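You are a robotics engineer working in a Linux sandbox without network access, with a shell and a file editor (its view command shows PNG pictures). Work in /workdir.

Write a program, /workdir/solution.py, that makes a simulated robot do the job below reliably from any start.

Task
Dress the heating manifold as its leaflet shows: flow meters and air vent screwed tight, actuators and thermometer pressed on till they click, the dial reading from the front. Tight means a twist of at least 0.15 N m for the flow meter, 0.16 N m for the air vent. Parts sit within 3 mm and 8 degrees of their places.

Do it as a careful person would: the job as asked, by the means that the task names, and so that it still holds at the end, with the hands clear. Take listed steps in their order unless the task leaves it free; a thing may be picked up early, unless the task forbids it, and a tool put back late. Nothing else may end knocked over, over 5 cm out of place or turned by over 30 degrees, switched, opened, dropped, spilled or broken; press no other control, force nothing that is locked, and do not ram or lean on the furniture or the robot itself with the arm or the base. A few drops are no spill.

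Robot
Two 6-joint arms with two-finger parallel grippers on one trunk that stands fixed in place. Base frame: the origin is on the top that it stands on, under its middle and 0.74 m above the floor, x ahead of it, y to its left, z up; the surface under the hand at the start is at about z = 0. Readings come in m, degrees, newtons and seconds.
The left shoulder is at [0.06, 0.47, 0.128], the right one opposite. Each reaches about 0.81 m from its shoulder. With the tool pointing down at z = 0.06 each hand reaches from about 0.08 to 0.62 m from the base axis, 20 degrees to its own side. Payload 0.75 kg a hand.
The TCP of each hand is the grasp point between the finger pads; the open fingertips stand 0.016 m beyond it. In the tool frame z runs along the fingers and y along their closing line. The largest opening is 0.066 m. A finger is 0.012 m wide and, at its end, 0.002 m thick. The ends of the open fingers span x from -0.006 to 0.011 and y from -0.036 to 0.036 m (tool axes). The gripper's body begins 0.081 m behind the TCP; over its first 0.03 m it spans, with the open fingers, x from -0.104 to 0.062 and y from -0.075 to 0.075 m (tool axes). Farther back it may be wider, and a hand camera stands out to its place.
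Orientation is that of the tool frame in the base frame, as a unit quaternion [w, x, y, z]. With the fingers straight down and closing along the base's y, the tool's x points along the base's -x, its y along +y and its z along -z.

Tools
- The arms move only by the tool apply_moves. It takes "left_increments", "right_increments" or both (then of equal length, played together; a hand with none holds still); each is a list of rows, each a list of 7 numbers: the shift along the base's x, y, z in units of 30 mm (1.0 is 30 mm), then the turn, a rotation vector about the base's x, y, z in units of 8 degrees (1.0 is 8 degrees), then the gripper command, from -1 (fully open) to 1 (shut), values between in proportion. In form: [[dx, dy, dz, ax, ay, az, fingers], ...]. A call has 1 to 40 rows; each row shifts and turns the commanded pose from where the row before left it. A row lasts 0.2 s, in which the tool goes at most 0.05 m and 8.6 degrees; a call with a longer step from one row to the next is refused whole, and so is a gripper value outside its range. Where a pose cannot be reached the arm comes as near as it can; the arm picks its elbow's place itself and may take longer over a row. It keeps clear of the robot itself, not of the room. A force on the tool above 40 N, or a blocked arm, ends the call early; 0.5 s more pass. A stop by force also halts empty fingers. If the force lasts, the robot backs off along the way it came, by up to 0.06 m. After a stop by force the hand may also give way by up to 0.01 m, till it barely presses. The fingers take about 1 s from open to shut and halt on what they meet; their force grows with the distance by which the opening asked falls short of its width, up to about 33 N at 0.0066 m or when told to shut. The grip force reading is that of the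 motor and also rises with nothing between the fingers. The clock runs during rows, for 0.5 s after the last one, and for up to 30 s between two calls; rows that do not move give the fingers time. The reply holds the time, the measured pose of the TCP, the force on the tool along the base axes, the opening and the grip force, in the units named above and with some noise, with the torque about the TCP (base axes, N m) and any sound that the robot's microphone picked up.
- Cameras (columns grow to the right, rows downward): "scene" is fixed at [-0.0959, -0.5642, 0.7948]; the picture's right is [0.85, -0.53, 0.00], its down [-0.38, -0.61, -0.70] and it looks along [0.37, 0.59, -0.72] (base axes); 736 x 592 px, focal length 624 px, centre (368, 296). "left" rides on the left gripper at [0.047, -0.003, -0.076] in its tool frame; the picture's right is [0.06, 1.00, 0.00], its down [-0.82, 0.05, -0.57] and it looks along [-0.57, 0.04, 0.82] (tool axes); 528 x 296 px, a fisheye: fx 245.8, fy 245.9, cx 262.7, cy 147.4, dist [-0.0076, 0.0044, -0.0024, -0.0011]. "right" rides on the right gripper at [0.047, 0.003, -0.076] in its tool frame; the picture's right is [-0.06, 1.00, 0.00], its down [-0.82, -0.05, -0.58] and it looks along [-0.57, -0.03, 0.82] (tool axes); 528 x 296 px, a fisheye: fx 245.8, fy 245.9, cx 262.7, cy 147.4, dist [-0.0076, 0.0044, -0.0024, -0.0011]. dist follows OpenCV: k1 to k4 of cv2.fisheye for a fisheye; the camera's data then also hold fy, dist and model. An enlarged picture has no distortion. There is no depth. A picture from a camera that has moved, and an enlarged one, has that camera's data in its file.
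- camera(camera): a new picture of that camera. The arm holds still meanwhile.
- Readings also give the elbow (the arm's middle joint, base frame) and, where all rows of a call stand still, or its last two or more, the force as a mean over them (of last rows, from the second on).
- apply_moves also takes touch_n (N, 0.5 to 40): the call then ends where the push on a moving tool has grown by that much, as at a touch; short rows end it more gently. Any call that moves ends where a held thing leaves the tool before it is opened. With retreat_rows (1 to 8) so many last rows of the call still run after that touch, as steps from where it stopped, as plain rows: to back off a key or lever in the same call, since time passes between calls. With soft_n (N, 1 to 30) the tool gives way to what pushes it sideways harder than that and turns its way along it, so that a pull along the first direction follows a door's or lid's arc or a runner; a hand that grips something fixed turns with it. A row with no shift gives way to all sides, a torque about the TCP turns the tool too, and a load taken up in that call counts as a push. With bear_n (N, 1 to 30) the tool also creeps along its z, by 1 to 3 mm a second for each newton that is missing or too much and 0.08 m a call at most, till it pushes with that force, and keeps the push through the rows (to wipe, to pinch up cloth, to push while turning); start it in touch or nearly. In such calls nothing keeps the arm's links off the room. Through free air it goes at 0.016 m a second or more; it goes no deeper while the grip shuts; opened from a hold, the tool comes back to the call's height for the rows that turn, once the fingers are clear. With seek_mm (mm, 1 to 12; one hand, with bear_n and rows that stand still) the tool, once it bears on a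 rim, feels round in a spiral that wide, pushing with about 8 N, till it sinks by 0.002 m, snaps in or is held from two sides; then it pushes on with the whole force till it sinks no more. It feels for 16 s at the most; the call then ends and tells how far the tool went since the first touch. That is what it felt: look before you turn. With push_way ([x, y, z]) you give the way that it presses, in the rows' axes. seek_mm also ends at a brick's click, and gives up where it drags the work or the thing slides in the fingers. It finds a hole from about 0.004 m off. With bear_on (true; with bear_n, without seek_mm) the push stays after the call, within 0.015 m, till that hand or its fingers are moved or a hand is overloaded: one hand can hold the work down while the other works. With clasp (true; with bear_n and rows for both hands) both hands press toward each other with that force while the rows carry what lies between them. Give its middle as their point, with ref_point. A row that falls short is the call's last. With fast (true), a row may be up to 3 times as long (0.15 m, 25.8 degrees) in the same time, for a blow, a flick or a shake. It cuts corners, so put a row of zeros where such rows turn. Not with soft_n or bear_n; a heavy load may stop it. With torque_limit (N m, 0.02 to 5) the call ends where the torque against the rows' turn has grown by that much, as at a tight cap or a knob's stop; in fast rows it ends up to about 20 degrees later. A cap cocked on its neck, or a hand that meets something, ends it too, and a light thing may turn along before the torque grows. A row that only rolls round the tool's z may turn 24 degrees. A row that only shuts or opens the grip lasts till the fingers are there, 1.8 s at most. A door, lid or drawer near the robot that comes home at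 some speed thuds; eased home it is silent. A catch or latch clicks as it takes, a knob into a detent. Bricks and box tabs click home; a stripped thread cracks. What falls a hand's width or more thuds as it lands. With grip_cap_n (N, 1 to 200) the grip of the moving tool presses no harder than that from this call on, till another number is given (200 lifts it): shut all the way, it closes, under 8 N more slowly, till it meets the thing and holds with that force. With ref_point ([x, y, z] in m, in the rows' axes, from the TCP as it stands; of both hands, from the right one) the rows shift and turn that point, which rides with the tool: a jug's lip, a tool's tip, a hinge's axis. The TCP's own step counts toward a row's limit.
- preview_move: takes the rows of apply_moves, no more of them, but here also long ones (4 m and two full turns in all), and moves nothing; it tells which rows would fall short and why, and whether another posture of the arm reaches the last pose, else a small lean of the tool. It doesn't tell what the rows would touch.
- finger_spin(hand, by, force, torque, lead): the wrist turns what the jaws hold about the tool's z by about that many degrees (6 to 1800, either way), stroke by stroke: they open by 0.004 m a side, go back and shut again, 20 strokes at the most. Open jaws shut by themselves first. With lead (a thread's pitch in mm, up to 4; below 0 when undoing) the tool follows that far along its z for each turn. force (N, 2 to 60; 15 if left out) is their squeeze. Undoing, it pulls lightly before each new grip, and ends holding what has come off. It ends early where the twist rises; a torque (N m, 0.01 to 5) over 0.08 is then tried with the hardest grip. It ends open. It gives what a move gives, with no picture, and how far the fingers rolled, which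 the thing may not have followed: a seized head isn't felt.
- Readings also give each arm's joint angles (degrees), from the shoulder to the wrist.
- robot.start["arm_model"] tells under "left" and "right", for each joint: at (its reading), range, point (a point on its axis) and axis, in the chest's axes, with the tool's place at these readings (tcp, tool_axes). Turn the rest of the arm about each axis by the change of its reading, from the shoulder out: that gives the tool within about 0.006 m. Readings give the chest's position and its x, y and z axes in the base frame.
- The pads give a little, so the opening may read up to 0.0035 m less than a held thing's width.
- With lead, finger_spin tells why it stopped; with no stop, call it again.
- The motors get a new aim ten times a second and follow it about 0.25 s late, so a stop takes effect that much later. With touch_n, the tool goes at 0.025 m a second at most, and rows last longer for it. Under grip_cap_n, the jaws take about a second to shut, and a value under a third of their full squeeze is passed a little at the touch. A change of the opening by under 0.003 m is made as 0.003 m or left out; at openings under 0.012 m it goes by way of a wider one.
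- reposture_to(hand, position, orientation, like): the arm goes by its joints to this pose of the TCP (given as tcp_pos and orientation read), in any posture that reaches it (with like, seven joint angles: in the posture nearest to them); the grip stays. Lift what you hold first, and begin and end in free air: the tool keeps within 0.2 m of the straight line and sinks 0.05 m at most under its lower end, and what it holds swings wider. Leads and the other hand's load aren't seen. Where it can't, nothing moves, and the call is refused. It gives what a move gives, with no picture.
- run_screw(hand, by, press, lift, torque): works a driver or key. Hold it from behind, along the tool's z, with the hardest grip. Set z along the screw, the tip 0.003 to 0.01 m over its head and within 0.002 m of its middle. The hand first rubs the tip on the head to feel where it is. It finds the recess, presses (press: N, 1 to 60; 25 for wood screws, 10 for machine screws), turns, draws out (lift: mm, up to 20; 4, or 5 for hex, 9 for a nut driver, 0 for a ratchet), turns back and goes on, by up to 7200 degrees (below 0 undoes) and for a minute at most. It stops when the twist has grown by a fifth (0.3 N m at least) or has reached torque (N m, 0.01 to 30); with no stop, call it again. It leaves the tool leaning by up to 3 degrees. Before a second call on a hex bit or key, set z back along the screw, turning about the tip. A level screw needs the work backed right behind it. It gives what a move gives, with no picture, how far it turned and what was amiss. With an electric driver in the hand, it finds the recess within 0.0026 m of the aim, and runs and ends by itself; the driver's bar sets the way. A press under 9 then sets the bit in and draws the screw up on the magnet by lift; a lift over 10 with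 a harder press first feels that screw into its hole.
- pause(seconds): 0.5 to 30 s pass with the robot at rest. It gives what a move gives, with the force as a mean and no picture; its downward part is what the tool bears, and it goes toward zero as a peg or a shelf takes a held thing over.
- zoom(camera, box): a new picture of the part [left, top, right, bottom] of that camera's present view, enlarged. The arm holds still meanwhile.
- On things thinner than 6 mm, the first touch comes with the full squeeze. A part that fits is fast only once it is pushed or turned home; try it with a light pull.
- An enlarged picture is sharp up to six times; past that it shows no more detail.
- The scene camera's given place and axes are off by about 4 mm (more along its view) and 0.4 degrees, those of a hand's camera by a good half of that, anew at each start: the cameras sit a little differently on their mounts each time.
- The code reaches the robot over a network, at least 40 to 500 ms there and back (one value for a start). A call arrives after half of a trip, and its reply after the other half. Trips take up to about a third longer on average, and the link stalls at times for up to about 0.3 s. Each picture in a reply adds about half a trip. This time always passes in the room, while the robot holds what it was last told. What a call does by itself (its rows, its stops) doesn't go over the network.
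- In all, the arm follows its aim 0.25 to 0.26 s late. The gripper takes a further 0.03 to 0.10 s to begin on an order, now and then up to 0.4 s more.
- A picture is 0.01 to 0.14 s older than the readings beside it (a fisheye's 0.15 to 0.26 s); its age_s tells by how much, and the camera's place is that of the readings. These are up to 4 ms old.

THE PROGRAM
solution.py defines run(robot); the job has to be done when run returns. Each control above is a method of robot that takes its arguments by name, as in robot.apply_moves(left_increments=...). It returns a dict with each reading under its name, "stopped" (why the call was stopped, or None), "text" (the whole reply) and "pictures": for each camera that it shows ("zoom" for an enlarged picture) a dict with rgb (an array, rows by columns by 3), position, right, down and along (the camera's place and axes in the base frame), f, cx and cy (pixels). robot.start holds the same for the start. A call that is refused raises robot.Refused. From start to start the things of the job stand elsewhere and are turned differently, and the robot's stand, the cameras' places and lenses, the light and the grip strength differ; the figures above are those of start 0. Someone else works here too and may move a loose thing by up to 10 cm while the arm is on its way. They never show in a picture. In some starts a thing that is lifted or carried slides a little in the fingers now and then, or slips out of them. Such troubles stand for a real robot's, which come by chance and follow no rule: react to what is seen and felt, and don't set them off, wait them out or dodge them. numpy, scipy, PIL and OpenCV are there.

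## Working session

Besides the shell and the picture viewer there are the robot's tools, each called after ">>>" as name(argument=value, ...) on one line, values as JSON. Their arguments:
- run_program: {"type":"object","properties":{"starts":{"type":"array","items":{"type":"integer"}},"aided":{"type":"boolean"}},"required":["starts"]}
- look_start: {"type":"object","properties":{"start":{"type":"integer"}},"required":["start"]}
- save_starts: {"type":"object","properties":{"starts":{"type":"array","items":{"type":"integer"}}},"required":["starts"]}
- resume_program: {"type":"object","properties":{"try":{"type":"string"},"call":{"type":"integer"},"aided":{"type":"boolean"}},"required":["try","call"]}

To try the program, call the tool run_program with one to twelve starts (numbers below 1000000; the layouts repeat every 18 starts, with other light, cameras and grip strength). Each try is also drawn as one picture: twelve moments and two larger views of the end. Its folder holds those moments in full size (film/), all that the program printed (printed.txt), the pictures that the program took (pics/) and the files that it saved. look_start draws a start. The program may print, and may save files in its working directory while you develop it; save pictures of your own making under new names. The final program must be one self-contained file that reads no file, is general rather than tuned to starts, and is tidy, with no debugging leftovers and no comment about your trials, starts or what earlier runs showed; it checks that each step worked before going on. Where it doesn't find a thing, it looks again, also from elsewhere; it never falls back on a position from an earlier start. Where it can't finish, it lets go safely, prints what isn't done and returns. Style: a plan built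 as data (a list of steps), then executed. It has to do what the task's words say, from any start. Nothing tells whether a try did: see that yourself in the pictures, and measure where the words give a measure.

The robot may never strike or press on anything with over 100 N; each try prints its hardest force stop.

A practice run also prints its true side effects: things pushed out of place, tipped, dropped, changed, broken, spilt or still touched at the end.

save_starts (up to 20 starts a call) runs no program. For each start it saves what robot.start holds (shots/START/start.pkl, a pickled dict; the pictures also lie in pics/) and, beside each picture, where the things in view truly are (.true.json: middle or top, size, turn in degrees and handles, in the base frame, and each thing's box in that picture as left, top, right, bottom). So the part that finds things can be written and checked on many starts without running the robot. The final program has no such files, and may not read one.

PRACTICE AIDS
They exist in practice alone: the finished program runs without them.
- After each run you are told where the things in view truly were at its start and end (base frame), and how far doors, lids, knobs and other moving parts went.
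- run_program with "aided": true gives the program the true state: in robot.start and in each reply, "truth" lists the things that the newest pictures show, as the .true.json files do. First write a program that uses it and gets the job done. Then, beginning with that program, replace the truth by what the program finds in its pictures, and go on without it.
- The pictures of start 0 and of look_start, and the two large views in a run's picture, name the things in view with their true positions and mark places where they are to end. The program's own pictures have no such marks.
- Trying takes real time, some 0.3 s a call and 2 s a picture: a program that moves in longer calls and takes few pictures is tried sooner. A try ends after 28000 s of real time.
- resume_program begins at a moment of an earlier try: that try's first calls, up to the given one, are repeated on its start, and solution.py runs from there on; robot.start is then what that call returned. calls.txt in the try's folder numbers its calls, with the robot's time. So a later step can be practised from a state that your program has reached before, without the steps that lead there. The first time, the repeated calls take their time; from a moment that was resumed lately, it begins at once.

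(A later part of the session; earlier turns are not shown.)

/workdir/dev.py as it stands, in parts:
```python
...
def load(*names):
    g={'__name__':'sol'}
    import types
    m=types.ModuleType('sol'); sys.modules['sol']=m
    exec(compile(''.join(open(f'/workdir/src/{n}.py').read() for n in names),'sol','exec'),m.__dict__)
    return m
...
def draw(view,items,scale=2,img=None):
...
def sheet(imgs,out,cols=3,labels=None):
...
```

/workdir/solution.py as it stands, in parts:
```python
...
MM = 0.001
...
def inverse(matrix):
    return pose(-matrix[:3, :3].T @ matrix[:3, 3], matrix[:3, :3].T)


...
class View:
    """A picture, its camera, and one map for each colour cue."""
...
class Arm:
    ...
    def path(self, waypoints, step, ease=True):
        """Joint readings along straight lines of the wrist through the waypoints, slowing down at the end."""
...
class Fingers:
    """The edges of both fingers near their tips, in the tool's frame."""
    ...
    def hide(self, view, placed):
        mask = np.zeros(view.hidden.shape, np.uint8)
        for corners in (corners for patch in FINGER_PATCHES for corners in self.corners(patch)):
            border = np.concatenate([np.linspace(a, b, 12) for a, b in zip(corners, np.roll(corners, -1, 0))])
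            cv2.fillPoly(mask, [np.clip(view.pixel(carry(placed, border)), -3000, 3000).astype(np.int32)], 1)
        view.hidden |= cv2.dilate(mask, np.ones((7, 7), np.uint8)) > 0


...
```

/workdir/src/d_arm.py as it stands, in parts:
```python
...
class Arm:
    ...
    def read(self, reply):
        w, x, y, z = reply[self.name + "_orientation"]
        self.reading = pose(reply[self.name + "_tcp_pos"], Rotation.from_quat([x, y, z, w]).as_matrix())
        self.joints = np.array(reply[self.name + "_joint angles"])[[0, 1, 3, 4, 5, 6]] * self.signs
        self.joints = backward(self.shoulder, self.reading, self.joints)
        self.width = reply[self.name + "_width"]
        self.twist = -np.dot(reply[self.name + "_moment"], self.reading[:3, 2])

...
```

```bash
cd /workdir; grep -E "=====" runs/026_start11/trace.txt | paste - - | awk '{$1=$1};1' | cut -c1-170; ls runs/026_start11/pics | wc -l; head -c 9000 runs/026_start11/trace.txt
```

```text
0 0 ===== find the manifold 5 10 ===== done real 20 s cpu 10 s
5 10 ===== calibrate the left arm 12 40 ===== done real 35 s cpu 8 s
12 40 ===== calibrate the right arm 20 62 ===== done real 34 s cpu 8 s
20 62 ===== find the parts 39 111 ===== done real 89 s cpu 25 s
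39 111 ===== set in the flow meter 1 64 160 ===== done real 82 s cpu 6 s
64 160 ===== screw tight the flow meter 1 160 411 ===== done real 368 s cpu 3 s
160 411 ===== set in the flow meter 2 298 629 ===== done real 339 s cpu 17 s
298 629 ===== screw tight the flow meter 2 336 772 ===== done real 262 s cpu 1 s
336 772 ===== set in the flow meter 3 438 944 ===== done real 272 s cpu 12 s
438 944 ===== screw tight the flow meter 3 490 1108 ===== done real 285 s cpu 2 s
490 1108 ===== set in the air vent 622 1427 ===== FAILED real 407 s cpu 86 s
622 1427 ===== screw tight the air vent 912 2199 ===== FAILED real 1067 s cpu 301 s
912 2199 ===== set in the adapter ring 1 934 2243 ===== done real 55 s cpu 7 s
934 2243 ===== set in the adapter ring 2 955 2282 ===== done real 67 s cpu 7 s
955 2282 ===== set in the adapter ring 3 977 2320 ===== done real 64 s cpu 5 s
977 2320 ===== set in the actuator 1 998 2358 ===== done real 63 s cpu 8 s
998 2358 ===== press home the actuator 1 998 2358 ===== done real 0 s cpu 0 s
998 2358 ===== set in the actuator 2 1021 2400 ===== done real 76 s cpu 6 s
1021 2400 ===== press home the actuator 2 1021 2400 ===== done real 0 s cpu 0 s
1021 2400 ===== set in the actuator 3 1042 2438 ===== done real 69 s cpu 4 s
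1042 2438 ===== press home the actuator 3 1042 2438 ===== done real 0 s cpu 0 s
1042 2438 ===== set in the thermometer 1212 2786 ===== FAILED real 662 s cpu 31 s
1212 2786 ===== press home the thermometer 1362 3093 ===== FAILED real 556 s cpu 27 s
1362 3093 ===== draw the hands clear 1363 3098 ===== done real 6 s cpu 0 s
550
   0      0 ===== find the manifold
   0      0   find_manifold 
   5     10 ===== done real 20 s cpu 10 s
   5     10 ===== calibrate the left arm
   5     10   calibrate (left)
   6     10     learn -> sup 1.00 n 86 
   6     10     park 
   8     25     learn -> sup 0.87 n 954 err [ 9.9 10.   0. ] 0.8
  10     36     learn -> sup 0.90 n 474 err [12.5  4.1  0. ] 0.6
  12     40     learn -> sup 0.91 n 853 err [12.6  3.8  0. ] 0.6
  12     40 ===== done real 35 s cpu 8 s
  12     40 ===== calibrate the right arm
  12     40   calibrate (right)
  13     40     learn -> sup 1.00 n 86 
  13     40     park 
  16     48     learn -> sup 0.91 n 942 err [ 6.9 -0.8  0. ] -0.1
  18     58     learn -> sup 0.87 n 767 err [ 5.8 -2.6  0. ] -0.1
  20     62     learn -> sup 0.81 n 890 err [ 5.8 -2.4  0. ] -0.1
  20     62 ===== done real 34 s cpu 8 s
  20     62 ===== find the parts
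  20     62   survey 
  23     66     observe -> 
                      <actuator [386.5 183.3  31.9] tilt 1 sup 0.94 ev 375 err [ 6.5  1.3 -4.1] truetilt 0>
                      <flow meter [ 383.7 -250.6   39.1] tilt 1 sup 0.84 ev 132 err [ 4.6 -2.5 -2.4] truetilt 0>
  26     73     observe -> 
                      <air vent [ 275.4 -254.7   45.2] tilt 1 sup 0.93 ev 232 err [ 7.3  0.3 -8.8] truetilt 0>
                      <dial thermometer [ 268.7 -346.1   42. ] tilt 1 sup 0.80 ev 161 err [ 3.  -1.3  0.7] truetilt 0 dyaw -6.2>
                      <flow meter [ 380.4 -369.9   36.9] tilt 0 sup 0.83 ev 129 err [ 5.4 -1.9 -4.6] truetilt 0>
  29     81     observe -> 
                      <flow meter [ 376.9 -371.2   39.6] tilt 1 sup 0.99 ev 189 err [ 1.8 -3.3 -1.9] truetilt 0>
                      <flow meter [ 380.9 -251.    38.4] tilt 1 sup 0.98 ev 185 err [ 1.8 -3.1 -3.1] truetilt 0>
                      <flow meter [ 378.9 -311.3   39.2] tilt 1 sup 0.96 ev 178 err [ 1.8 -3.4 -2.3] truetilt 0>
                      <air vent [ 269.7 -253.9   44.5] tilt 0 sup 0.73 ev 125 err [ 1.7  1.  -9.5] truetilt 0>
                      <dial thermometer [ 267.2 -347.7   40.2] tilt 3 sup 0.72 ev 112 err [ 0.7 -2.2 -1.1] truetilt 0 dyaw -1.9>
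  29     81     park 
  33     94     observe -> 
                      <actuator [386.6 179.2  36.5] tilt 1 sup 0.91 ev 426 err [ 6.6 -2.8  0.5] truetilt 0>
                      <adapter ring [295.4 249.   17.5] tilt 2 sup 0.94 ev 282 err [ 7.4 -2.  -0. ] truetilt 0>
                      <flow meter [ 383.2 -253.8   37.1] tilt 0 sup 0.94 ev 172 err [ 4.2 -5.8 -4.4] truetilt 0>
                      <air vent [ 272.1 -262.2   50.5] tilt 1 sup 0.75 ev 128 err [ 4.1 -7.3 -3.5] truetilt 0>
  36    102     observe -> 
                      <actuator [390.  178.9  33.3] tilt 1 sup 0.92 ev 412 err [10.  -3.1 -2.7] truetilt 0>
                      <adapter ring [227.8 366.4  17.4] tilt 3 sup 0.95 ev 286 err [ 8.8 -0.6 -0.1] truetilt 0>
                      <adapter ring [231.3 253.1  17. ] tilt 3 sup 0.94 ev 280 err [ 8.3 -1.  -0.5] truetilt 0>
                      <adapter ring [296.4 250.   16.4] tilt 1 sup 0.89 ev 241 err [ 8.4 -1.  -1.1] truetilt 0>
  39    111     observe -> 
                      <actuator [391.5 254.7  36.3] tilt 2 sup 0.94 ev 456 err [ 9.5 -2.3  0.3] truetilt 0>
                      <actuator [393.6 329.8  37.3] tilt 1 sup 0.94 ev 454 err [ 9.6 -2.2  1.3] truetilt 0>
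                      <actuator [389.  179.6  36.6] tilt 2 sup 0.96 ev 391 err [ 9.  -2.4  0.6] truetilt 0>
                      <adapter ring [297.5 250.1  18.5] tilt 1 sup 0.94 ev 277 err [ 9.5 -0.9  1. ] truetilt 0>
  39    111 ===== done real 89 s cpu 25 s
  39    111 ===== set in the flow meter 1
  39    111   survey 
  39    111   park 
  43    121   observe -> 
                      <flow meter [ 376.5 -371.3   40.4] tilt 1 sup 0.96 ev 179 err [ 1.4 -3.4 -1.1] truetilt 0>
                      <flow meter [ 378.6 -311.2   39.9] tilt 1 sup 0.97 ev 160 err [ 1.6 -3.3 -1.6] truetilt 0>
  43    121   plan_move -> right lean 8 to ([392.  -19.9  95.6]/0, 0.006, flow meter 1)
  43    121   take (right, <flow meter [ 376.5 -371.3   40.4] tilt 1 sup 0.96 ev 179 err [ 1.4 -3.4 -1.1] truetilt 0>, [ 1.8  1.  36. ]/172)
  46    130     fit <flow meter [ 377.  -371.    39.4] tilt 1 sup 0.87 ev 141 err [ 1.9 -3.1 -2.1] truetilt 0> moved [ 0.5  0.3 -1. ]
  49    137     shut_on -> 24.5 [ 378.9 -369.9   47.6]/171
  50    139   put 
  51    143     aim 
  52    143       fit <flow meter [390.4 -18.3 151.5] tilt 1 sup 0.65 ev 40 err [ 6.3 -3.4 -1. ] truetilt 0> moved [ 0.1  0.2 -0.1]
  52    143       see_load -> held [ 7.   0.1 34.6] axis [ -8.2  -0.1 -56.7]
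  52    143       learn -> sup 0.82 n 378 err [ 5.5 -2.7  0. ] -0.2
  54    145       fit <flow meter [391.1 -20.  140.9] tilt 0 sup 0.62 ev 32 err [ 6.1 -3.  -1.6] truetilt 0> moved [ 0.1  0.  -0.1]
  54    145       see_load -> held [ 7.1  0.1 34.7] axis [ -8.4  -0.1 -56.7]
  54    145       learn -> sup 0.81 n 329 err [ 5.4 -2.8  0. ] -0.2
  60    154     lower -> True off [ 0.5  0.3 -1.1] F [ 8.3 10.8 12.6]
  64    160   learn -> sup 0.86 n 440 err [ 5.5 -2.9  0. ] -0.2
  64    160   fit <flow meter [390.9 -21.7 122.4] tilt 0 sup 0.88 ev 147 err [ 4.9 -3.7 -0.1] truetilt 0> moved [-0.7 -0.7 -0.4]
  64    160   see_mounted -> flow meter 1 z 4.2 above seat, spin -164.8
  64    160 ===== done real 82 s cpu 6 s
  64    160 ===== screw tight the flow meter 1
  64    160   longest_stroke -> right lean 8 120
  67    165   learn -> sup 0.88 n 640 err [ 5.6 -3.   0. ] -0.2
  67    165   fit <flow meter [392.  -21.8 122.3] tilt 1 sup 0.90 ev 157 err [ 6.  -3.9 -0.2] truetilt 0> moved [ 0.1 -1.   0.2]
  67    165   see_mounted -> flow meter 1 z 4.5 above seat, spin -164.8
  73    175   shut_on -> 24.5 [390.4 -18.8 129.3]/172
  74    181   stroke -> False twist 0.04 off [ 0.2  0.4 -0. ] F [-10.8 -18.    0.6]
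  77    190   shut_on -> 24.5 [390.9 -18.3 129.4]/172
  78    196   stroke -> False twist 0.01 off [0.4 0.3 0.2] F [ -8.8 -13.7   0.1]
  82    207   shut_on -> 24.5 [390.7 -18.5 129.2]/172
  83    215   stroke -> False twist 0.01 off [ 0.1  0.5 -0.4] F [-12.2 -19.3  -0.9]
  87    226   shut_on -> 24.5 [391.2 -19.1 128.6]/172
  88    232   stroke -> False twist -0.01 off [-0.5  0.3 -0.4] F [-12.5 -20.   -1.2]
  93    244   shut_on -> 24.5 [390.8 -18.1 129.6]/172
  94    250   stroke -> False twist 0.08 off [0.6 0.2 0.2] F [-12.3 -16.2  -0.2]
  99    262   shut_on -> 24.5 [391.7 -19.9 128.5]/172
 100    270   stroke -> False twist 0.02 off [-1.2  0.7 -0.9] F [-4.  -4.4  0.8]
 105    281   learn -> sup 0.87 n 640 err [ 5.6 -3.   0. ] -0.2
 105    281   fit <flow meter [392.3 -21.2 119.7] tilt 1 sup 0.94 ev 170 err [ 6.3 -3.3  0.2] truetilt 0> moved [ 0.4 -0.7 -2.7]
 105    281   see_mounted -> flow meter 1 z 1.8 above seat, spin -164.8
 112    293   shut_on -> 24.1 [391.5 -19.6 127.3]/172
 113    300   stroke -> False twist 0.01 off [-1.1  0.3 -2. ] F [-13.9 -21.8  -5.1]
 118    311   shut_on -> 24.5 [390.9 -18.1 130.2]/172
 119    319   stroke -> False twist 0.07 off [0.4 0.1 0.5] F [-11.7 -17.2   0.1]
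 124    331   shut_on -> 24.1 [391.4 -19.  129.9]/172
 125    337   stroke -> False twist 0.09 off [-0.6  0.3  0.4] F [-2.1 -2.4  2.6]
 130    348   shut_on -> 24.1 [391.8 -19.9 130.2]/172
 131    352   !! apply_moves stopped in row 6 (right hand): the torque grew by the amount asked; the commanded pose is now the measured one stopped in row 6 (right hand): the torque grew by the amount asked; the commanded pose is now the measured one
 133    358   stroke -> False twist 0.25 off [-0.6  0.7  4.5] F [-14.7 -24.4 -13.2]
 138    369   shut_on -> 24.1 [391.2 -18.3 137.6]/171
 139    370   !! apply_moves stopped in row 2 (right hand): the torque grew by the amount asked; the commanded pose is now the measured one stopped in row 2 (right hand): the torque grew by the amount asked; the commanded pose is now the measured one
 141    378   stroke -> False twist 0.20 off [-1.2  0.7  9. ] F [-10.4 -17.4  -5.1]
 146    390   SETBACK in shut_on the fingers shut to 14 mm, which is not on the flow meter
 146    390   recover 
 149    395   longest_stroke -> right lean 8 120
 152    399   learn -> sup 0.87 n 624 err [ 5.7 -3.   0. ] -0.2
 152    399   fit <flow meter [392.3 -21.  118.2] tilt 1 sup 0.97 ev 183 err [ 6.4 -3.1 -0.3] truetilt 0> moved [ 0.3 -0.7 -1.5]
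 152    399   see_mounted -> flow meter 1 z 0.2 above seat, spin -164.8
 155    405   shut_on -> 24.5 [391.5 -19.4 128.5]/172
 156    406   !! apply_moves stopped in row 3 (right hand): the torque grew by the amount asked; the commanded pose is now the measured one stopped in row 3 (right hand): the torque grew by the amount asked; the commanded pose is now the measured one
 157    407   stroke -> True twist 0.37 off [ 0.   0.  -0.3] F [20.3 23.8 -2.8]
 160    411   learn -> sup 0.88 n 603 err [ 5.7 -3.1  0. ] -0.1
 160    411   fit <flow meter [392.3 -21.6 119.1] tilt 2 sup 0.92 ev 164 err [ 6.4 -3.8  0.6] truetilt 0> moved [ 0.3 -1.   0.7]
 160    411   see_
```

View /workdir/runs/026_start11/film.png

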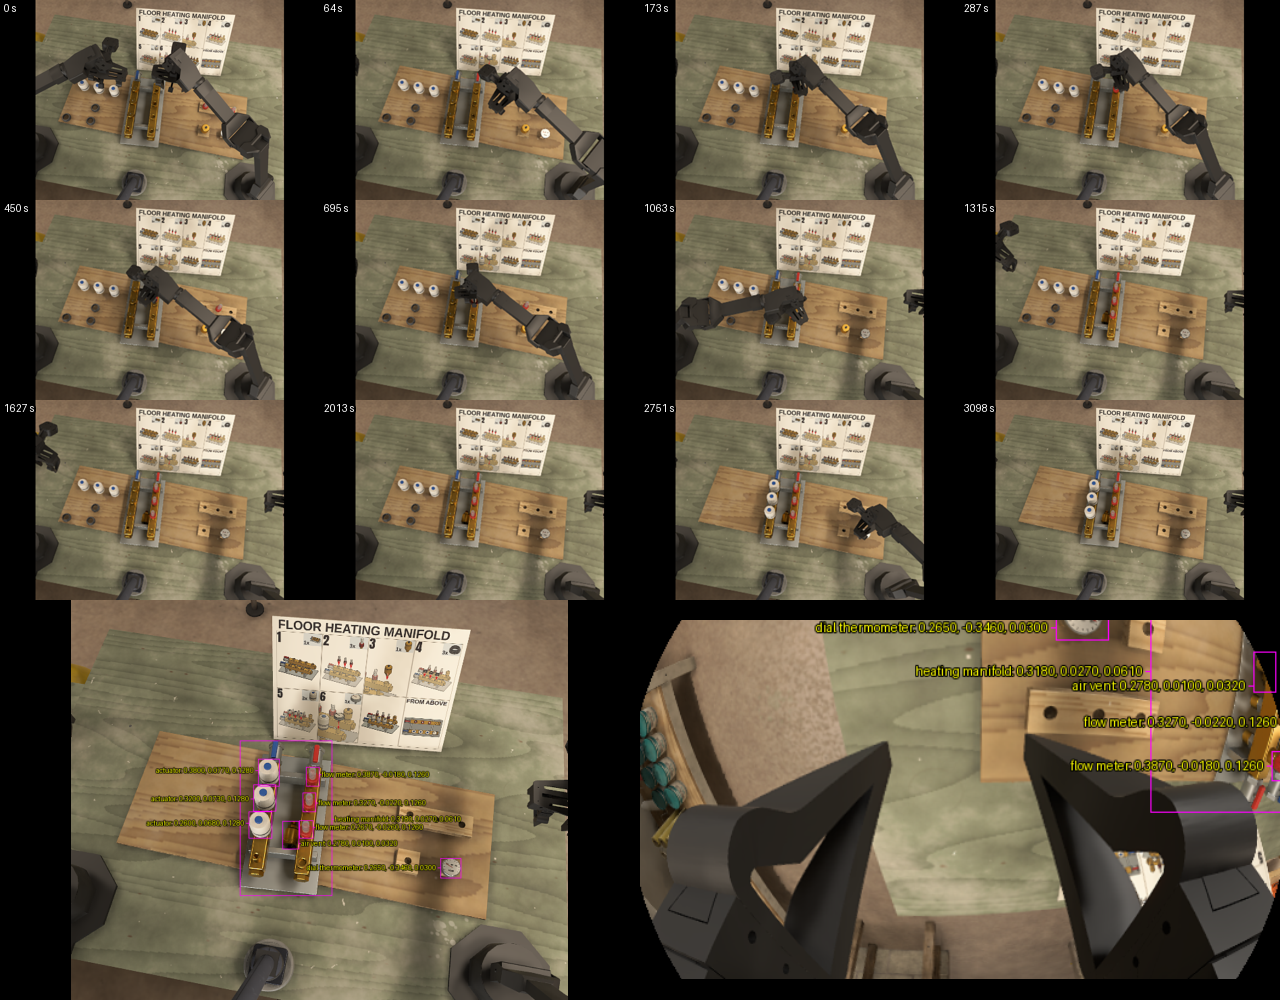

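```bash
cd /workdir; awk '$1>=160 && $1<=240' runs/026_start11/trace.txt | grep -v "^      *<" | cut -c1-170 | head -70; echo ...; awk '$1>=270 && $1<=336' runs/026_start11/trace.txt | grep -v "^      *<" | cut -c1-170 | tail -32
```

```text
 160    411   learn -> sup 0.88 n 603 err [ 5.7 -3.1  0. ] -0.1
 160    411   fit <flow meter [392.3 -21.6 119.1] tilt 2 sup 0.92 ev 164 err [ 6.4 -3.8  0.6] truetilt 0> moved [ 0.3 -1.   0.7]
 160    411   see_mounted -> flow meter 1 z 1.0 above seat, spin -164.8
 160    411 ===== done real 368 s cpu 3 s
 160    411 ===== set in the flow meter 2
 160    411   survey 
 163    418   observe -> 
 163    418   plan_move -> right lean 0 to ([332.  -24.6  95.6]/0, 0.006, flow meter 2)
 163    418   take (right, <flow meter [ 381.5 -250.7   39.2] tilt 1 sup 0.96 ev 180 err [ 2.4 -2.8 -2.3] truetilt 0>, [ 0.  0. 35.]/180)
 166    428     fit <flow meter [ 381.7 -250.8   39.7] tilt 1 sup 0.95 ev 176 err [ 2.6 -2.9 -1.8] truetilt 0> moved [ 0.2 -0.1  0.4]
 174    443     shut_on -> 24.1 [ 382.2 -250.9   57.6]/178
 175    445   put 
 176    448     aim 
 177    448       fit <flow meter [331.  -23.9 155.9] tilt 1 sup 0.84 ev 98 err [ 5.9 -2.  -1.6] truetilt 0> moved [ 0.7 -0.  -0.3]
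 177    448       see_load -> held [ 0.9  0.4 45.2] axis [ -1.   -0.6 -57.3]
 177    448       learn -> sup 0.84 n 455 err [ 5.6 -2.7  0. ] -0.2
 179    450       fit <flow meter [332.6 -24.5 151.1] tilt 1 sup 0.81 ev 89 err [ 5.5 -2.5 -1.4] truetilt 0> moved [ 0.   0.1 -0.3]
 179    450       see_load -> held [ 0.8  0.4 45.5] axis [ -1.   -0.6 -57.3]
 179    450       learn -> sup 0.85 n 441 err [ 5.6 -2.7  0. ] -0.2
 181    452       fit <flow meter [333.  -24.2 152.3] tilt 1 sup 0.84 ev 98 err [ 5.9 -2.2 -1.2] truetilt 1> moved [-0.  -0.   0.1]
 181    452       see_load -> held [ 0.8  0.4 45.4] axis [ -1.   -0.6 -57.3]
 181    452       learn -> sup 0.85 n 444 err [ 5.6 -2.5  0. ] -0.2
 183    454       fit <flow meter [333.6 -24.  154.3] tilt 1 sup 0.84 ev 98 err [ 5.5 -2.  -1.2] truetilt 1> moved [-0.  -0.1  0.2]
 183    454       see_load -> held [ 0.9  0.3 45.2] axis [ -1.   -0.6 -57.3]
 183    454       learn -> sup 0.84 n 446 err [ 5.6 -2.3  0. ] -0.2
 190    467     lower -> False off [-0. -1.  5.] F [1.1 3.3 3.8]
 191    469     aim 
 192    469       fit <flow meter [332.6 -22.8 154.9] tilt 1 sup 0.82 ev 94 err [ 5.5 -1.8 -1.6] truetilt 1> moved [0.  0.  0.1]
 192    469       see_load -> held [ 0.8  0.3 45.2] axis [ -1.   -0.5 -57.3]
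 192    469       learn -> sup 0.86 n 451 err [ 5.6 -2.2  0. ] -0.2
 194    471       fit <flow meter [332.6 -23.3 149.1] tilt 1 sup 0.82 ev 94 err [ 5.5 -2.3 -1.4] truetilt 1> moved [ 0.   0.  -0.3]
 194    471       see_load -> held [ 0.8  0.3 45.5] axis [ -1.   -0.5 -57.3]
 194    471       learn -> sup 0.84 n 439 err [ 5.5 -2.3  0. ] -0.2
 196    473       fit <flow meter [333.8 -23.9 148.9] tilt 1 sup 0.84 ev 98 err [ 5.7 -2.  -1.6] truetilt 1> moved [ 0.  0. -0.]
 196    473       see_load -> held [ 0.7  0.3 45.5] axis [ -0.9  -0.5 -57.3]
 196    473       learn -> sup 0.85 n 444 err [ 5.6 -2.4  0. ] -0.2
 198    475       fit <flow meter [334.1 -24.1 149.8] tilt 1 sup 0.82 ev 91 err [ 6.  -2.1 -1.7] truetilt 1> moved [ 0.   0.  -0.1]
 198    475       see_load -> held [ 0.7  0.3 45.5] axis [ -0.9  -0.5 -57.3]
 198    475       learn -> sup 0.85 n 447 err [ 5.6 -2.4  0. ] -0.2
 205    487     lower -> False off [ 0.8 -1.7  4.6] F [-3.5 -5.8 -2. ]
 206    489     aim 
 207    489       fit <flow meter [334.4 -23.8 150.5] tilt 1 sup 0.83 ev 96 err [ 5.2 -1.8 -2. ] truetilt 1> moved [-0.  -0.   0.1]
 207    489       see_load -> held [ 0.7  0.3 45.5] axis [ -0.9  -0.4 -57.3]
 207    489       learn -> sup 0.84 n 443 err [ 5.6 -2.4  0. ] -0.2
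 209    491       fit <flow meter [333.5 -23.9 149. ] tilt 1 sup 0.83 ev 96 err [ 5.4 -1.9 -1.5] truetilt 1> moved [0. 0. 0.]
 209    491       see_load -> held [ 0.7  0.3 45.5] axis [ -0.9  -0.4 -57.3]
 209    491       learn -> sup 0.85 n 441 err [ 5.6 -2.4  0. ] -0.2
 211    493       fit <flow meter [332.9 -24.3 150. ] tilt 1 sup 0.83 ev 96 err [ 5.8 -2.2 -1.5] truetilt 1> moved [-0. -0. -0.]
 211    493       see_load -> held [ 0.8  0.3 45.5] axis [ -1.   -0.4 -57.3]
 211    493       learn -> sup 0.85 n 441 err [ 5.6 -2.3  0. ] -0.2
 213    495       fit <flow meter [333.1 -23.7 148.4] tilt 1 sup 0.84 ev 98 err [ 5.9 -1.6 -1.1] truetilt 1> moved [-0.  -0.   0.1]
 213    495       see_load -> held [ 0.8  0.3 45.4] axis [ -1.   -0.4 -57.3]
 213    495       learn -> sup 0.88 n 439 err [ 5.6 -2.2  0. ] -0.3
 220    508     lower -> False off [-0.3 -2.1  4.7] F [ -6.5 -10.6  -4. ]
 221    510     aim 
 222    510       fit <flow meter [332.5 -23.3 155. ] tilt 1 sup 0.82 ev 91 err [ 5.4 -2.3 -1.5] truetilt 1> moved [-0.  -0.   0.2]
 222    510       see_load -> held [ 0.8  0.2 45.2] axis [ -1.   -0.3 -57.3]
 222    510       learn -> sup 0.86 n 449 err [ 5.6 -2.2  0. ] -0.3
 224    512       fit <flow meter [332.2 -23.  150.9] tilt 1 sup 0.80 ev 86 err [ 6.  -2.  -1.6] truetilt 1> moved [ 0.   0.1 -0.3]
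 224    512       see_load -> held [ 0.7  0.3 45.5] axis [ -0.9  -0.4 -57.3]
 224    512       learn -> sup 0.82 n 443 err [ 5.7 -2.3  0. ] -0.3
 226    514       fit <flow meter [332.6 -23.8 152. ] tilt 1 sup 0.82 ev 91 err [ 5.5 -1.8 -1.5] truetilt 1> moved [ 0. -0. -0.]
 226    514       see_load -> held [ 0.7  0.2 45.5] axis [ -0.9  -0.3 -57.3]
 226    514       learn -> sup 0.84 n 444 err [ 5.7 -2.2  0. ] -0.3
 228    516       fit <flow meter [332.2 -24.5 150.2] tilt 1 sup 0.83 ev 96 err [ 5.1 -2.4 -1.3] truetilt 1> moved [-0.  -0.   0.1]
 228    516       see_load -> held [ 0.8  0.2 45.4] axis [ -1.   -0.4 -57.3]
 228    516       learn -> sup 0.86 n 444 err [ 5.6 -2.3  0. ] -0.2
 235    529     lower -> False off [ 0.4 -2.1  4.6] F [1.8 4.3 4.2]
 236    531     aim 
 237    531       fit <flow meter [333.2 -24.5 147.8] tilt 1 sup 0.83 ev 96 err [ 5.  -2.5 -1.7] truetilt 1> moved [-0.  -0.   0.1]
...
 287    615     aim 
 288    615       fit <flow meter [329.9 -22.8 150.8] tilt 1 sup 0.80 ev 80 err [ 5.8 -1.9 -1.7] truetilt 0> moved [-0.3  0.5 -0.7]
 288    615       see_load -> held [-0.4 -0.1 35.1] axis [ -0.4   0.2 -57.3]
 288    615       learn -> sup 0.78 n 372 err [ 5.5 -2.2  0. ] -0.2
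 290    616       fit <flow meter [331.3 -24.1 141.6] tilt 0 sup 0.80 ev 80 err [ 5.3 -1.  -1.9] truetilt 0> moved [-0.  -0.2  0.5]
 290    616       see_load -> held [-0.1 -0.1 34.6] axis [ -0.7   0.2 -57.3]
 290    616       learn -> sup 0.87 n 390 err [ 5.6 -2.1  0. ] -0.2
 294    623     lower -> True off [ 0.2  0.1 -1.3] F [ 7.1 11.6 12.4]
 298    629   learn -> sup 0.83 n 593 err [ 5.7 -2.1  0. ] -0.2
 298    629   fit <flow meter [332.  -24.1 122. ] tilt 1 sup 0.93 ev 167 err [ 5.  -2.2 -0.5] truetilt 0> moved [-0.1 -0.4 -0.5]
 298    629   see_mounted -> flow meter 2 z 4.1 above seat, spin -150.2
 298    629 ===== done real 339 s cpu 17 s
 298    629 ===== screw tight the flow meter 2
 298    629   longest_stroke -> right lean 0 310
 301    637   learn -> sup 0.80 n 496 err [ 5.7 -2.   0. ] -0.2
 301    637   fit <flow meter [332.6 -23.2 122.1] tilt 0 sup 0.83 ev 129 err [ 5.6 -1.2 -0.4] truetilt 0> moved [0.7 0.4 0.1]
 301    637   see_mounted -> flow meter 2 z 4.1 above seat, spin -150.2
 306    646   shut_on -> 24.5 [332.5 -23.3 129.8]/180
 308    663   stroke -> False twist 0.02 off [-0.   0.3  0.4] F [4.2 7.  1.8]
 314    683   shut_on -> 24.5 [332.8 -23.  128.1]/180
 316    701   stroke -> False twist 0.02 off [ 0.2  1.1 -1. ] F [-3.5 -6.2 -0.2]
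 322    720   shut_on -> 24.1 [334.2 -22.4 128.1]/180
 324    734   stroke -> False twist 0.07 off [ 0.4  1.9 -0.8] F [ 6.7 10.3 -6.6]
 329    753   shut_on -> 24.5 [332.5 -23.1 128.4]/180
 330    764   !! apply_moves stopped in row 29 (right hand): the torque grew by the amount asked; the commanded pose is now the measured one stopped in row 29 (right hand
 333    768   stroke -> True twist 0.32 off [-0.3 -0.6 -0.2] F [ 1.1  0.1 -0.5]
 336    772   learn -> sup 0.84 n 602 err [ 5.8 -2.   0. ] -0.3
 336    772   fit <flow meter [332.  -24.1 118.5] tilt 1 sup 0.98 ev 182 err [ 4.9 -2.3  0. ] truetilt 0> moved [-0.3 -0.3 -3.6]
 336    772   see_mounted -> flow meter 2 z 0.5 above seat, spin -150.2
 336    772 ===== done real 262 s cpu 1 s
 336    772 ===== set in the flow meter 3
 336    772   survey 
```

```bash
cd /workdir; awk '$1>=490 && $1<=600' runs/026_start11/trace.txt | grep -v "^      *<" | cut -c1-190 | head -90
```

```text
 490   1108   learn -> sup 0.83 n 367 err [ 4.9 -1.5  0. ] -0.2
 490   1108   fit <flow meter [270.9 -26.2 119.2] tilt 2 sup 0.67 ev 64 err [3.9 0.1 0.7] truetilt 0> moved [ 0.2  1.2 -1.7]
 490   1108   see_mounted -> flow meter 3 z 2.0 above seat, spin 150.1
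 490   1108 ===== done real 285 s cpu 2 s
 490   1108 ===== set in the air vent
 490   1108   survey 
 490   1108   park 
 494   1121   observe -> 
 494   1121   plan_move -> right lean 0 to ([208.3 -31.1  97. ]/0, 0.005, air vent)
 494   1121   take (right, <air vent [ 272.5 -255.9   49. ] tilt 0 sup 0.86 ev 192 err [ 3.5 -0.9 -5. ] truetilt 0>, [ 0.  0. 43.]/180)
 497   1130     fit <air vent [ 271.8 -255.8   51.8] tilt 1 sup 0.70 ev 107 err [ 2.8 -0.7 -2.2] truetilt 0> moved [-0.7  0.1  2.9]
 503   1139     shut_on -> 33.0 [ 272.4 -255.7   54.9]/179
 504   1142   put 
 505   1145     aim 
 506   1145       fit <air vent [205.2 -30.3 151.8] tilt 0 sup 0.00 ev 0 err [ 5.2  0.7 -2.2] truetilt 1> moved [0. 0. 0.]
 506   1145       SETBACK in see_load the air vent doesn't show between the fingers
 506   1145   recover 
 512   1156     lower -> True off [2.8 3.4 2.4] F [5.3 5.9 7.7]
 514   1160   survey 
 517   1165   observe -> 
 517   1165   plan_move -> right lean 0 to ([208.3 -31.1  97. ]/0, 0.005, air vent)
 517   1165   take (right, <air vent [ 272.5 -255.3   49.1] tilt 0 sup 0.92 ev 223 err [ 3.5 -0.3 -4.9] truetilt 0>, [ 0.  0. 43.]/180)
 520   1175     fit <air vent [ 271.8 -255.8   51.7] tilt 1 sup 0.72 ev 119 err [ 2.9 -0.7 -2.3] truetilt 0> moved [-0.6 -0.5  2.6]
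 523   1180     shut_on -> 33.0 [ 271.8 -255.8   54.5]/179
 524   1182   put 
 525   1186     aim 
 526   1186       fit <air vent [207.7 -31.1 153.8] tilt 0 sup 0.00 ev 0 err [ 4.7  0.8 -2.2] truetilt 1> moved [-0.  0. -0.]
 526   1186       SETBACK in see_load the air vent doesn't show between the fingers
 526   1186   recover 
 534   1201     lower -> True off [-1.4 -1.1  0.1] F [ 1.   1.  14.2]
 536   1205   survey 
 539   1209   observe -> 
 539   1209   plan_move -> right lean 0 to ([208.3 -31.1  97. ]/0, 0.005, air vent)
 539   1209   take (right, <air vent [ 271.2 -256.6   49.3] tilt 0 sup 0.91 ev 217 err [ 4.3 -0.6 -4.7] truetilt 0>, [ 0.  0. 43.]/180)
 542   1220     fit <air vent [ 270.9 -257.4   45.4] tilt 179 sup 0.97 ev 110 err [ 3.7 -1.5  7.4] truetilt 0> moved [-0.4 -0.8 -3.9]
 542   1220     SETBACK in take the air vent isn't where it was
 542   1220   recover 
 544   1224   survey 
 547   1228   observe -> 
 547   1228   plan_move -> right lean 0 to ([208.3 -31.1  97. ]/0, 0.005, air vent)
 547   1228   take (right, <air vent [ 271.4 -257.1   49.3] tilt 0 sup 0.85 ev 184 err [ 4.5 -1.1 -4.7] truetilt 0>, [ 0.  0. 43.]/180)
 550   1239     fit <air vent [ 269.7 -256.8   51.8] tilt 1 sup 0.80 ev 158 err [ 2.7 -0.8 -2.2] truetilt 0> moved [-1.7  0.3  2.5]
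 553   1246     shut_on -> 32.6 [ 269.8 -257.5   53.5]/179
 554   1248   put 
 555   1254     aim 
 556   1254       fit <air vent [210.3 -31.1 154.2] tilt 1 sup 0.54 ev 13 err [ 7.3 -0.1 -2.8] truetilt 0> moved [ 2.4  0.6 -1. ]
 556   1254       see_load -> held [-2.6 -0.5 42.7] axis [ -0.7   0.3 -57.3]
 556   1254       learn -> sup 0.80 n 395 err [ 4.9 -1.5  0. ] -0.2
 559   1259     lower -> True off [-0.9 -0.8  1.5] F [ 2.   7.4 15.5]
 563   1265   learn -> sup 0.82 n 588 err [ 5.1 -1.2  0. ] -0.2
 563   1265   fit <air vent [208.7 -30.9 137.5] tilt 0 sup 0.00 ev 0 err [-69.3 -41.9  97.5] truetilt 90> moved [ 0.  0. -0.]
 563   1265   SETBACK in see_mounted the air vent isn't in its place
 563   1265   recover 
 564   1266   survey 
 567   1272     observe -> 
 570   1280     observe -> 
 573   1289     observe -> 
 573   1289     park 
 577   1300     observe -> 
 580   1308     observe -> 
 583   1316     observe -> 
 583   1316     park 
 587   1326     observe -> 
 590   1335     observe -> 
 593   1343     observe -> 
 596   1350     observe -> 
 599   1359     observe -> 
```

```bash
cd /workdir; for d in runs/025_*; do echo $d $(stat -c %y $d/solution.py | cut -c12-19) $(stat -c %y $d/log.pkl | cut -c12-19) $(stat -c %y $d/film.png | cut -c12-19) $(tail -1 $d/calls.txt); done
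cat > tmp/L.py <<'E'
import sys; sys.path.insert(0,'/workdir')
from dev import *
np.set_printoptions(suppress=True, precision=1, linewidth=220)
m=load('a_head','b_kin','c_fit','d_arm','e_parts','f_rig','g_find','h_bench','i_steps','j_plan'); MM=m.MM
KN={k.name:k for k in m.KINDS}
class Run:
    def __init__(s,d):
        s.dir=sorted(glob.glob('/workdir/runs/'+d+'*'))[0]; s.L=pickle.load(open(s.dir+'/log.pkl','rb')); s.log={e['n']:e for e in s.L['log']}
        s.files=sorted([f for f in glob.glob(s.dir+'/pics/*.png') if not os.path.basename(f).startswith('000_')],key=lambda f:int(os.path.basename(f).split('_')[0]))
    def file(s,n):
        k=list(s.log[n]['r']['pictures'])[0]; first=min(s.log)
        for q in (n,n-first+1):
            f=f'{s.dir}/pics/{q:03d}_{k}.png'
            if os.path.exists(f) and np.allclose(json.load(open(f[:-4]+'.json'))['position'],s.log[n]['r']['pictures'][k]['position'],atol=2e-4): return f
    def view(s,n):
        e=s.log[n]; p=dict(list(e['r']['pictures'].values())[0]); p['rgb']=np.array(Image.open(s.file(n)).convert('RGB')); v=m.View(p); c=e['kw']['camera']
        if c!='scene':
            t=e['state'][c]; v.pose=t['camera']; v.tool=t['tool']; v.arm=c; v.opening=t['width']; m.Fingers(t['width']).hide(v,m.inverse(t['camera'])@t['tool'])
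        return v
    def truth(s,n): return s.log[n]['r'].get('truth',[])
    def blockers(s,f): return [(m.MANIFOLD if k=='manifold' else KN[k].shape,w) for k,w in f['blockers']]
    def drawn(s,n,scale=1):
        v=s.view(n); fits=s.log[n].get('fits',[])
        return draw(v,[(KN[f['kind']].shape,m.inverse(f['eye'])@f['pose'],[(a,m.inverse(f['eye'])@w) for a,w in s.blockers(f)]) for f in fits],scale)
    def moves(s,a,b,arm):
        for n in range(a,b+1):
            e=s.log[n]; t=e['state'][arm]; r=e['r']
            if arm+'_tcp_pos' in r: print(n,r['time_s'],e['call'][:5],len(e['kw'].get(arm+'_increments',[])),'read',np.array(r[arm+'_tcp_pos'])*1000,'tool',t['tool'][:3,3]*1000,'roll %.1f'%t['joints'][5],'F',np.array(r[arm+'_wrist_force']),'tw %.2f w %.1f'%(t['twist'],t['width']*1000),'STOP' if r['stopped'] else '')
if __name__=='__main__':
    R=Run(sys.argv[1]); ns=[int(a) for a in sys.argv[2:]]
    sheet([R.drawn(n) for n in ns],'/workdir/tmp/o.png',min(3,len(ns)),ns)
E
cd tmp; python3 -c "
from L import *
R=Run('026'); R.moves(124,160,'right'); print(R.log[131]['r']['text'][:300])"; python3 L.py 026 494 497 506 556 542 563
```

```text
runs/025_start0 15:02:47 15:04:46 00:00:00 39 64.0 s apply_moves
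runs/025_start1 15:03:26 15:05:33 00:00:00 39 65.2 s apply_moves
runs/025_start13 15:02:50 15:04:56 00:00:00 39 66.1 s apply_moves
runs/025_start14 15:03:22 15:05:29 00:00:00 39 65.1 s apply_moves
runs/025_start16 15:03:21 15:05:34 00:00:00 39 75.0 s apply_moves
runs/025_start17 15:03:25 15:05:41 00:00:00 39 75.8 s apply_moves
runs/025_start3 15:02:51 15:05:01 00:00:00 39 68.3 s apply_moves
runs/025_start4 15:02:50 15:05:03 00:00:00 39 72.3 s apply_moves
runs/025_start7 15:04:15 15:06:04 00:00:00 39 64.7 s apply_moves
runs/025_start9 15:04:12 15:06:05 00:00:00 39 66.2 s apply_moves
124 331.0 apply 2 read [385.8 -16.9 131.6] tool [391.4 -19.  129.9] roll -62.7 F [16.2 18.3  2.8] tw -0.01 w 24.1 
125 336.8 apply 26 read [387.7 -18.5 130.5] tool [393.3 -20.4 129.5] roll 61.8 F [-2.1 -2.4  2.6] tw 0.09 w 24.1 
126 338.5 apply 2 read [387.7 -18.5 130.5] tool [393.3 -20.4 129.5] roll 61.8 F [1.5 1.8 0.3] tw 0.00 w 35.4 
127 344.4 apply 26 read [387.8 -16.6 132.9] tool [393.4 -18.7 131.2] roll -62.5 F [-12.6 -16.2  -5.3] tw -0.03 w 35.4 
128 345.6 apply 3 read [387.5 -17.  132.5] tool [393.  -19.1 130.8] roll -62.7 F [17.3 21.6  4.1] tw -0.00 w 35.4 
129 347.1 apply 3 read [386.8 -17.7 132.2] tool [392.3 -19.8 130.5] roll -62.5 F [-1.3 -3.4  2. ] tw 0.05 w 35.4 
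130 348.5 apply 2 read [386.3 -17.8 131.9] tool [391.8 -19.9 130.2] roll -62.6 F [-4.6 -4.7  3.6] tw 0.01 w 24.1 
131 351.6 apply 26 read [386.2 -17.7 131.4] tool [391.7 -19.8 129.8] roll -34.7 F [1.5 2.2 0.6] tw -0.17 w 24.1 STOP
132 352.8 apply 3 read [386.3 -17.7 131.4] tool [391.8 -19.8 129.8] roll -33.7 F [11.2 12.9  6.6] tw 0.12 w 24.1 
133 357.7 apply 21 read [387.7 -18.  134.5] tool [393.4 -19.9 133.5] roll 59.2 F [-14.7 -24.4 -13.2] tw 0.25 w 24.5 
134 359.0 apply 2 read [389.3 -17.5 137.1] tool [395.  -19.4 136.1] roll 60.6 F [-5.6 -7.7 -4.4] tw 0.01 w 35.4 
135 364.8 apply 26 read [386.4 -15.3 143.6] tool [392.  -17.3 141.9] roll -64.0 F [-12.8 -16.4  -4.6] tw -0.01 w 35.4 
136 366.5 apply 5 read [386.4 -15.1 140.6] tool [392.  -17.2 138.9] roll -63.7 F [3.6 3.3 4.9] tw 0.01 w 35.4 
137 367.9 apply 4 read [385.7 -16.  139.1] tool [391.3 -18.1 137.4] roll -63.7 F [-13.1 -16.6  -5.7] tw 0.01 w 35.4 
138 369.2 apply 2 read [385.6 -16.2 139.3] tool [391.2 -18.3 137.6] roll -63.5 F [-13.  -16.   -0.7] tw -0.00 w 24.1 
139 370.2 apply 26 read [385.8 -17.3 139.5] tool [391.4 -19.4 137.8] roll -61.2 F [-13.7 -15.7  -3.6] tw -0.28 w 24.5 STOP
140 371.7 apply 4 read [385.7 -17.1 139.4] tool [391.3 -19.2 137.7] roll -60.6 F [ 9.2  9.4 11.2] tw 0.14 w 24.5 
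141 377.6 apply 26 read [387.  -17.8 139. ] tool [392.7 -19.7 138. ] roll 58.2 F [-10.4 -17.4  -5.1] tw 0.20 w 24.5 
142 379.7 apply 2 read [387.  -17.8 139. ] tool [392.7 -19.7 138. ] roll 58.2 F [-2.7 -4.  -0.6] tw -0.02 w 35.4 
143 385.5 apply 26 read [385.7 -14.  144. ] tool [391.3 -16.  142.3] roll -64.6 F [-1.7 -2.7  0.9] tw -0.07 w 35.4 
144 387.2 apply 5 read [385.7 -15.3 138.7] tool [391.3 -17.4 137. ] roll -64.5 F [-0.4  0.6  2.4] tw 0.01 w 35.4 
145 388.7 apply 4 read [386.6 -15.1 143.6] tool [392.2 -17.1 141.9] roll -64.7 F [-0.7 -1.9  2. ] tw 0.01 w 35.4 
146 390.1 apply 2 read [385.1 -15.8 143.8] tool [390.7 -17.8 142.1] roll -64.6 F [-6.2 -7.4  2. ] tw -0.00 w 13.6 
147 391.0 repos 0 read [385.1 -15.8 143.8] tool [390.7 -17.8 142.1] roll -64.6 F [-12.  -14.9 -11.1] tw -0.01 w 13.6 
148 393.1 apply 2 read [385.1 -15.8 143.8] tool [390.7 -17.8 142.1] roll -64.6 F [-3.7 -3.7 -1.9] tw 0.01 w 22.4 
149 395.1 apply 7 read [387.5 -22.3 184.5] tool [393.1 -24.2 182.8] roll -64.2 F [-14.2 -17.3  -7.9] tw 0.00 w 22.4 
150 397.2 apply 5 read [388.9 -24.  186.7] tool [394.5 -25.9 185. ] roll -61.6 F [ -8.2 -10.   -4.2] tw 0.04 w 22.4 
151 398.9 apply 2 read [388.9 -24.1 186.6] tool [394.5 -26.  184.9] roll -61.7 F [0.8 2.1 0.7] tw 0.03 w 34.3 
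153 401.1 apply 6 read [387.4 -21.3 163.9] tool [392.9 -23.3 162.2] roll -62.2 F [18.1 22.3  5.6] tw -0.03 w 34.3 
154 403.6 apply 9 read [386.2 -17.3 131.3] tool [391.7 -19.4 129.6] roll -62.6 F [2.4 0.4 3.7] tw -0.01 w 34.3 
155 404.9 apply 2 read [386.  -17.3 130.2] tool [391.5 -19.4 128.5] roll -62.8 F [5.8 4.8 7.3] tw 0.00 w 24.5 
156 406.0 apply 26 read [385.7 -16.3 130.2] tool [391.2 -18.4 128.5] roll -59.6 F [-8.9 -8.8 -5.7] tw -0.35 w 24.5 STOP
157 407.4 apply 4 read [385.8 -16.2 130.3] tool [391.3 -18.3 128.6] roll -56.7 F [20.3 23.8 -2.8] tw 0.37 w 24.5 
158 408.9 apply 2 read [385.9 -16.2 140.6] tool [391.4 -18.3 138.9] roll -54.6 F [ 8.6 11.  -1.8] tw 0.03 w 35.4 
159 411.4 apply 9 read [387.8 -24.3 208.7] tool [393.4 -26.1 207.1] roll -55.6 F [-13.6 -17.3  -8.8] tw 0.01 w 35.4 
time_s: 351.6
left_tcp_pos: [0.3069, 0.4666, 0.2518]
left_orientation: [-0.019, -0.022, 0.999, -0.026]
left_wrist_force: [-0.2, 0.5, 0.6]
left_moment: [0.0, 0.04, -0.01]
left_width: 0.066
left_finger_force: 0.1
left_joint angles: [-1.6, -19.6, 0.0, 105.7, 2.9, 96.2, 1.2]
left_elbow: [0.0159, 0.469, Traceback (most recent call last):
    fp.seek(0)
    ^^^^^^^
AttributeError: 'NoneType' object has no attribute 'seek'

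During handling of the above exception, another exception occurred:

Traceback (most recent call last):
  File "/workdir/tmp/L.py", line 31, in <module>
    sheet([R.drawn(n) for n in ns],'/workdir/tmp/o.png',min(3,len(ns)),ns)
           ~~~~~~~^^^
  File "/workdir/tmp/L.py", line 23, in drawn
    v=s.view(n); fits=s.log[n].get('fits',[])
  File "/workdir/tmp/L.py", line 16, in view
    e=s.log[n]; p=dict(list(e['r']['pictures'].values())[0]); p['rgb']=np.array(Image.open(s.file(n)).convert('RGB')); v=m.View(p); c=e['kw']['camera']
                                                                                ~~~~~~~~~~^^^^^^^^^^^
AttributeError: 'NoneType' object has no attribute 'read'
```

```bash
cd /workdir; ls runs/026_start11/pics | sed -n '7,14p;300,306p'; sed -n '490,498p' runs/026_start11/calls.txt; cat runs/026_start11/pics/*_zoom.json | head -c 600; cd tmp; python3 -c "
from L import *
R=Run('026'); print(R.log[494]['r']['pictures'])"
```

```text
007_scene.json
007_scene.png
008_zoom.json
008_zoom.png
011_zoom.json
011_zoom.png
014_zoom.json
014_zoom.png
541_zoom.png
546_zoom.json
546_zoom.png
549_zoom.json
549_zoom.png
558_zoom.json
558_zoom.png
490 1108.1 s zoom
491 1115.2 s apply_moves
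492 1118.7 s apply_moves
493 1120.6 s apply_moves
494 1120.7 s zoom
495 1128.5 s apply_moves
496 1129.8 s apply_moves
497 1129.9 s zoom
498 1131.9 s apply_moves
{"position": [0.2721, 0.4656, 0.3255], "right": [-0.0562, 0.9984, -0.0049], "down": [0.8166, 0.0488, 0.5751], "along": [0.5744, 0.0283, -0.8181], "f": 319.0, "cx": 260.7, "cy": 353.8, "age_s": 0.235}{"position": [0.1496, 0.3126, 0.2976], "right": [0.8302, 0.5569, -0.0249], "down": [0.2983, -0.4061, 0.8637], "along": [0.471, -0.7245, -0.5033], "f": 319.0, "cx": 260.7, "cy": 353.8, "age_s": 0.244}{"position": [0.2789, 0.1335, 0.2657], "right": [-0.0748, 0.9972, 0.0054], "down": [0.8505, 0.061, 0.5224], "along": [0.5205, 0.0437, -0.8527], "f": 319.0, "cx": 260.7, "cy": 353.8, "age_s": 0.226}{"pos{'zoom': {'position': array([ 0.2, -0.3,  0.3]), 'right': array([-0.5,  0.9,  0. ]), 'down': array([0.7, 0.4, 0.6]), 'along': array([ 0.5,  0.3, -0.8]), 'f': 319.0, 'cx': 260.7, 'cy': 353.8, 'age_s': 0.201}}
```

```bash
cd /workdir/tmp; python3 - <<'E'
s=open('L.py').read()
a=s.index("    def file(s,n):"); b=s.index("    def view(s,n):")
s=s[:a]+"""    def file(s,n):
        ns=[k for k,e in s.log.items() if e['r']['pictures']]; p=list(s.log[n]['r']['pictures'].values())[0]
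        c=[(abs(i-ns.index(n)),f) for i,f in enumerate(s.files) if abs(i-ns.index(n))<3 or len(s.files)>len(ns)+3]
        for _,f in sorted(c):
            j=json.load(open(f[:-4]+'.json'))
            if np.allclose(j['position'],p['position'],atol=1e-6) and j['age_s']==p['age_s']: return f
"""+s[b:]
open('L.py','w').write(s)
E
python3 L.py 026 494 497 506 556 542 563 && echo ok
```

```text
ok
```

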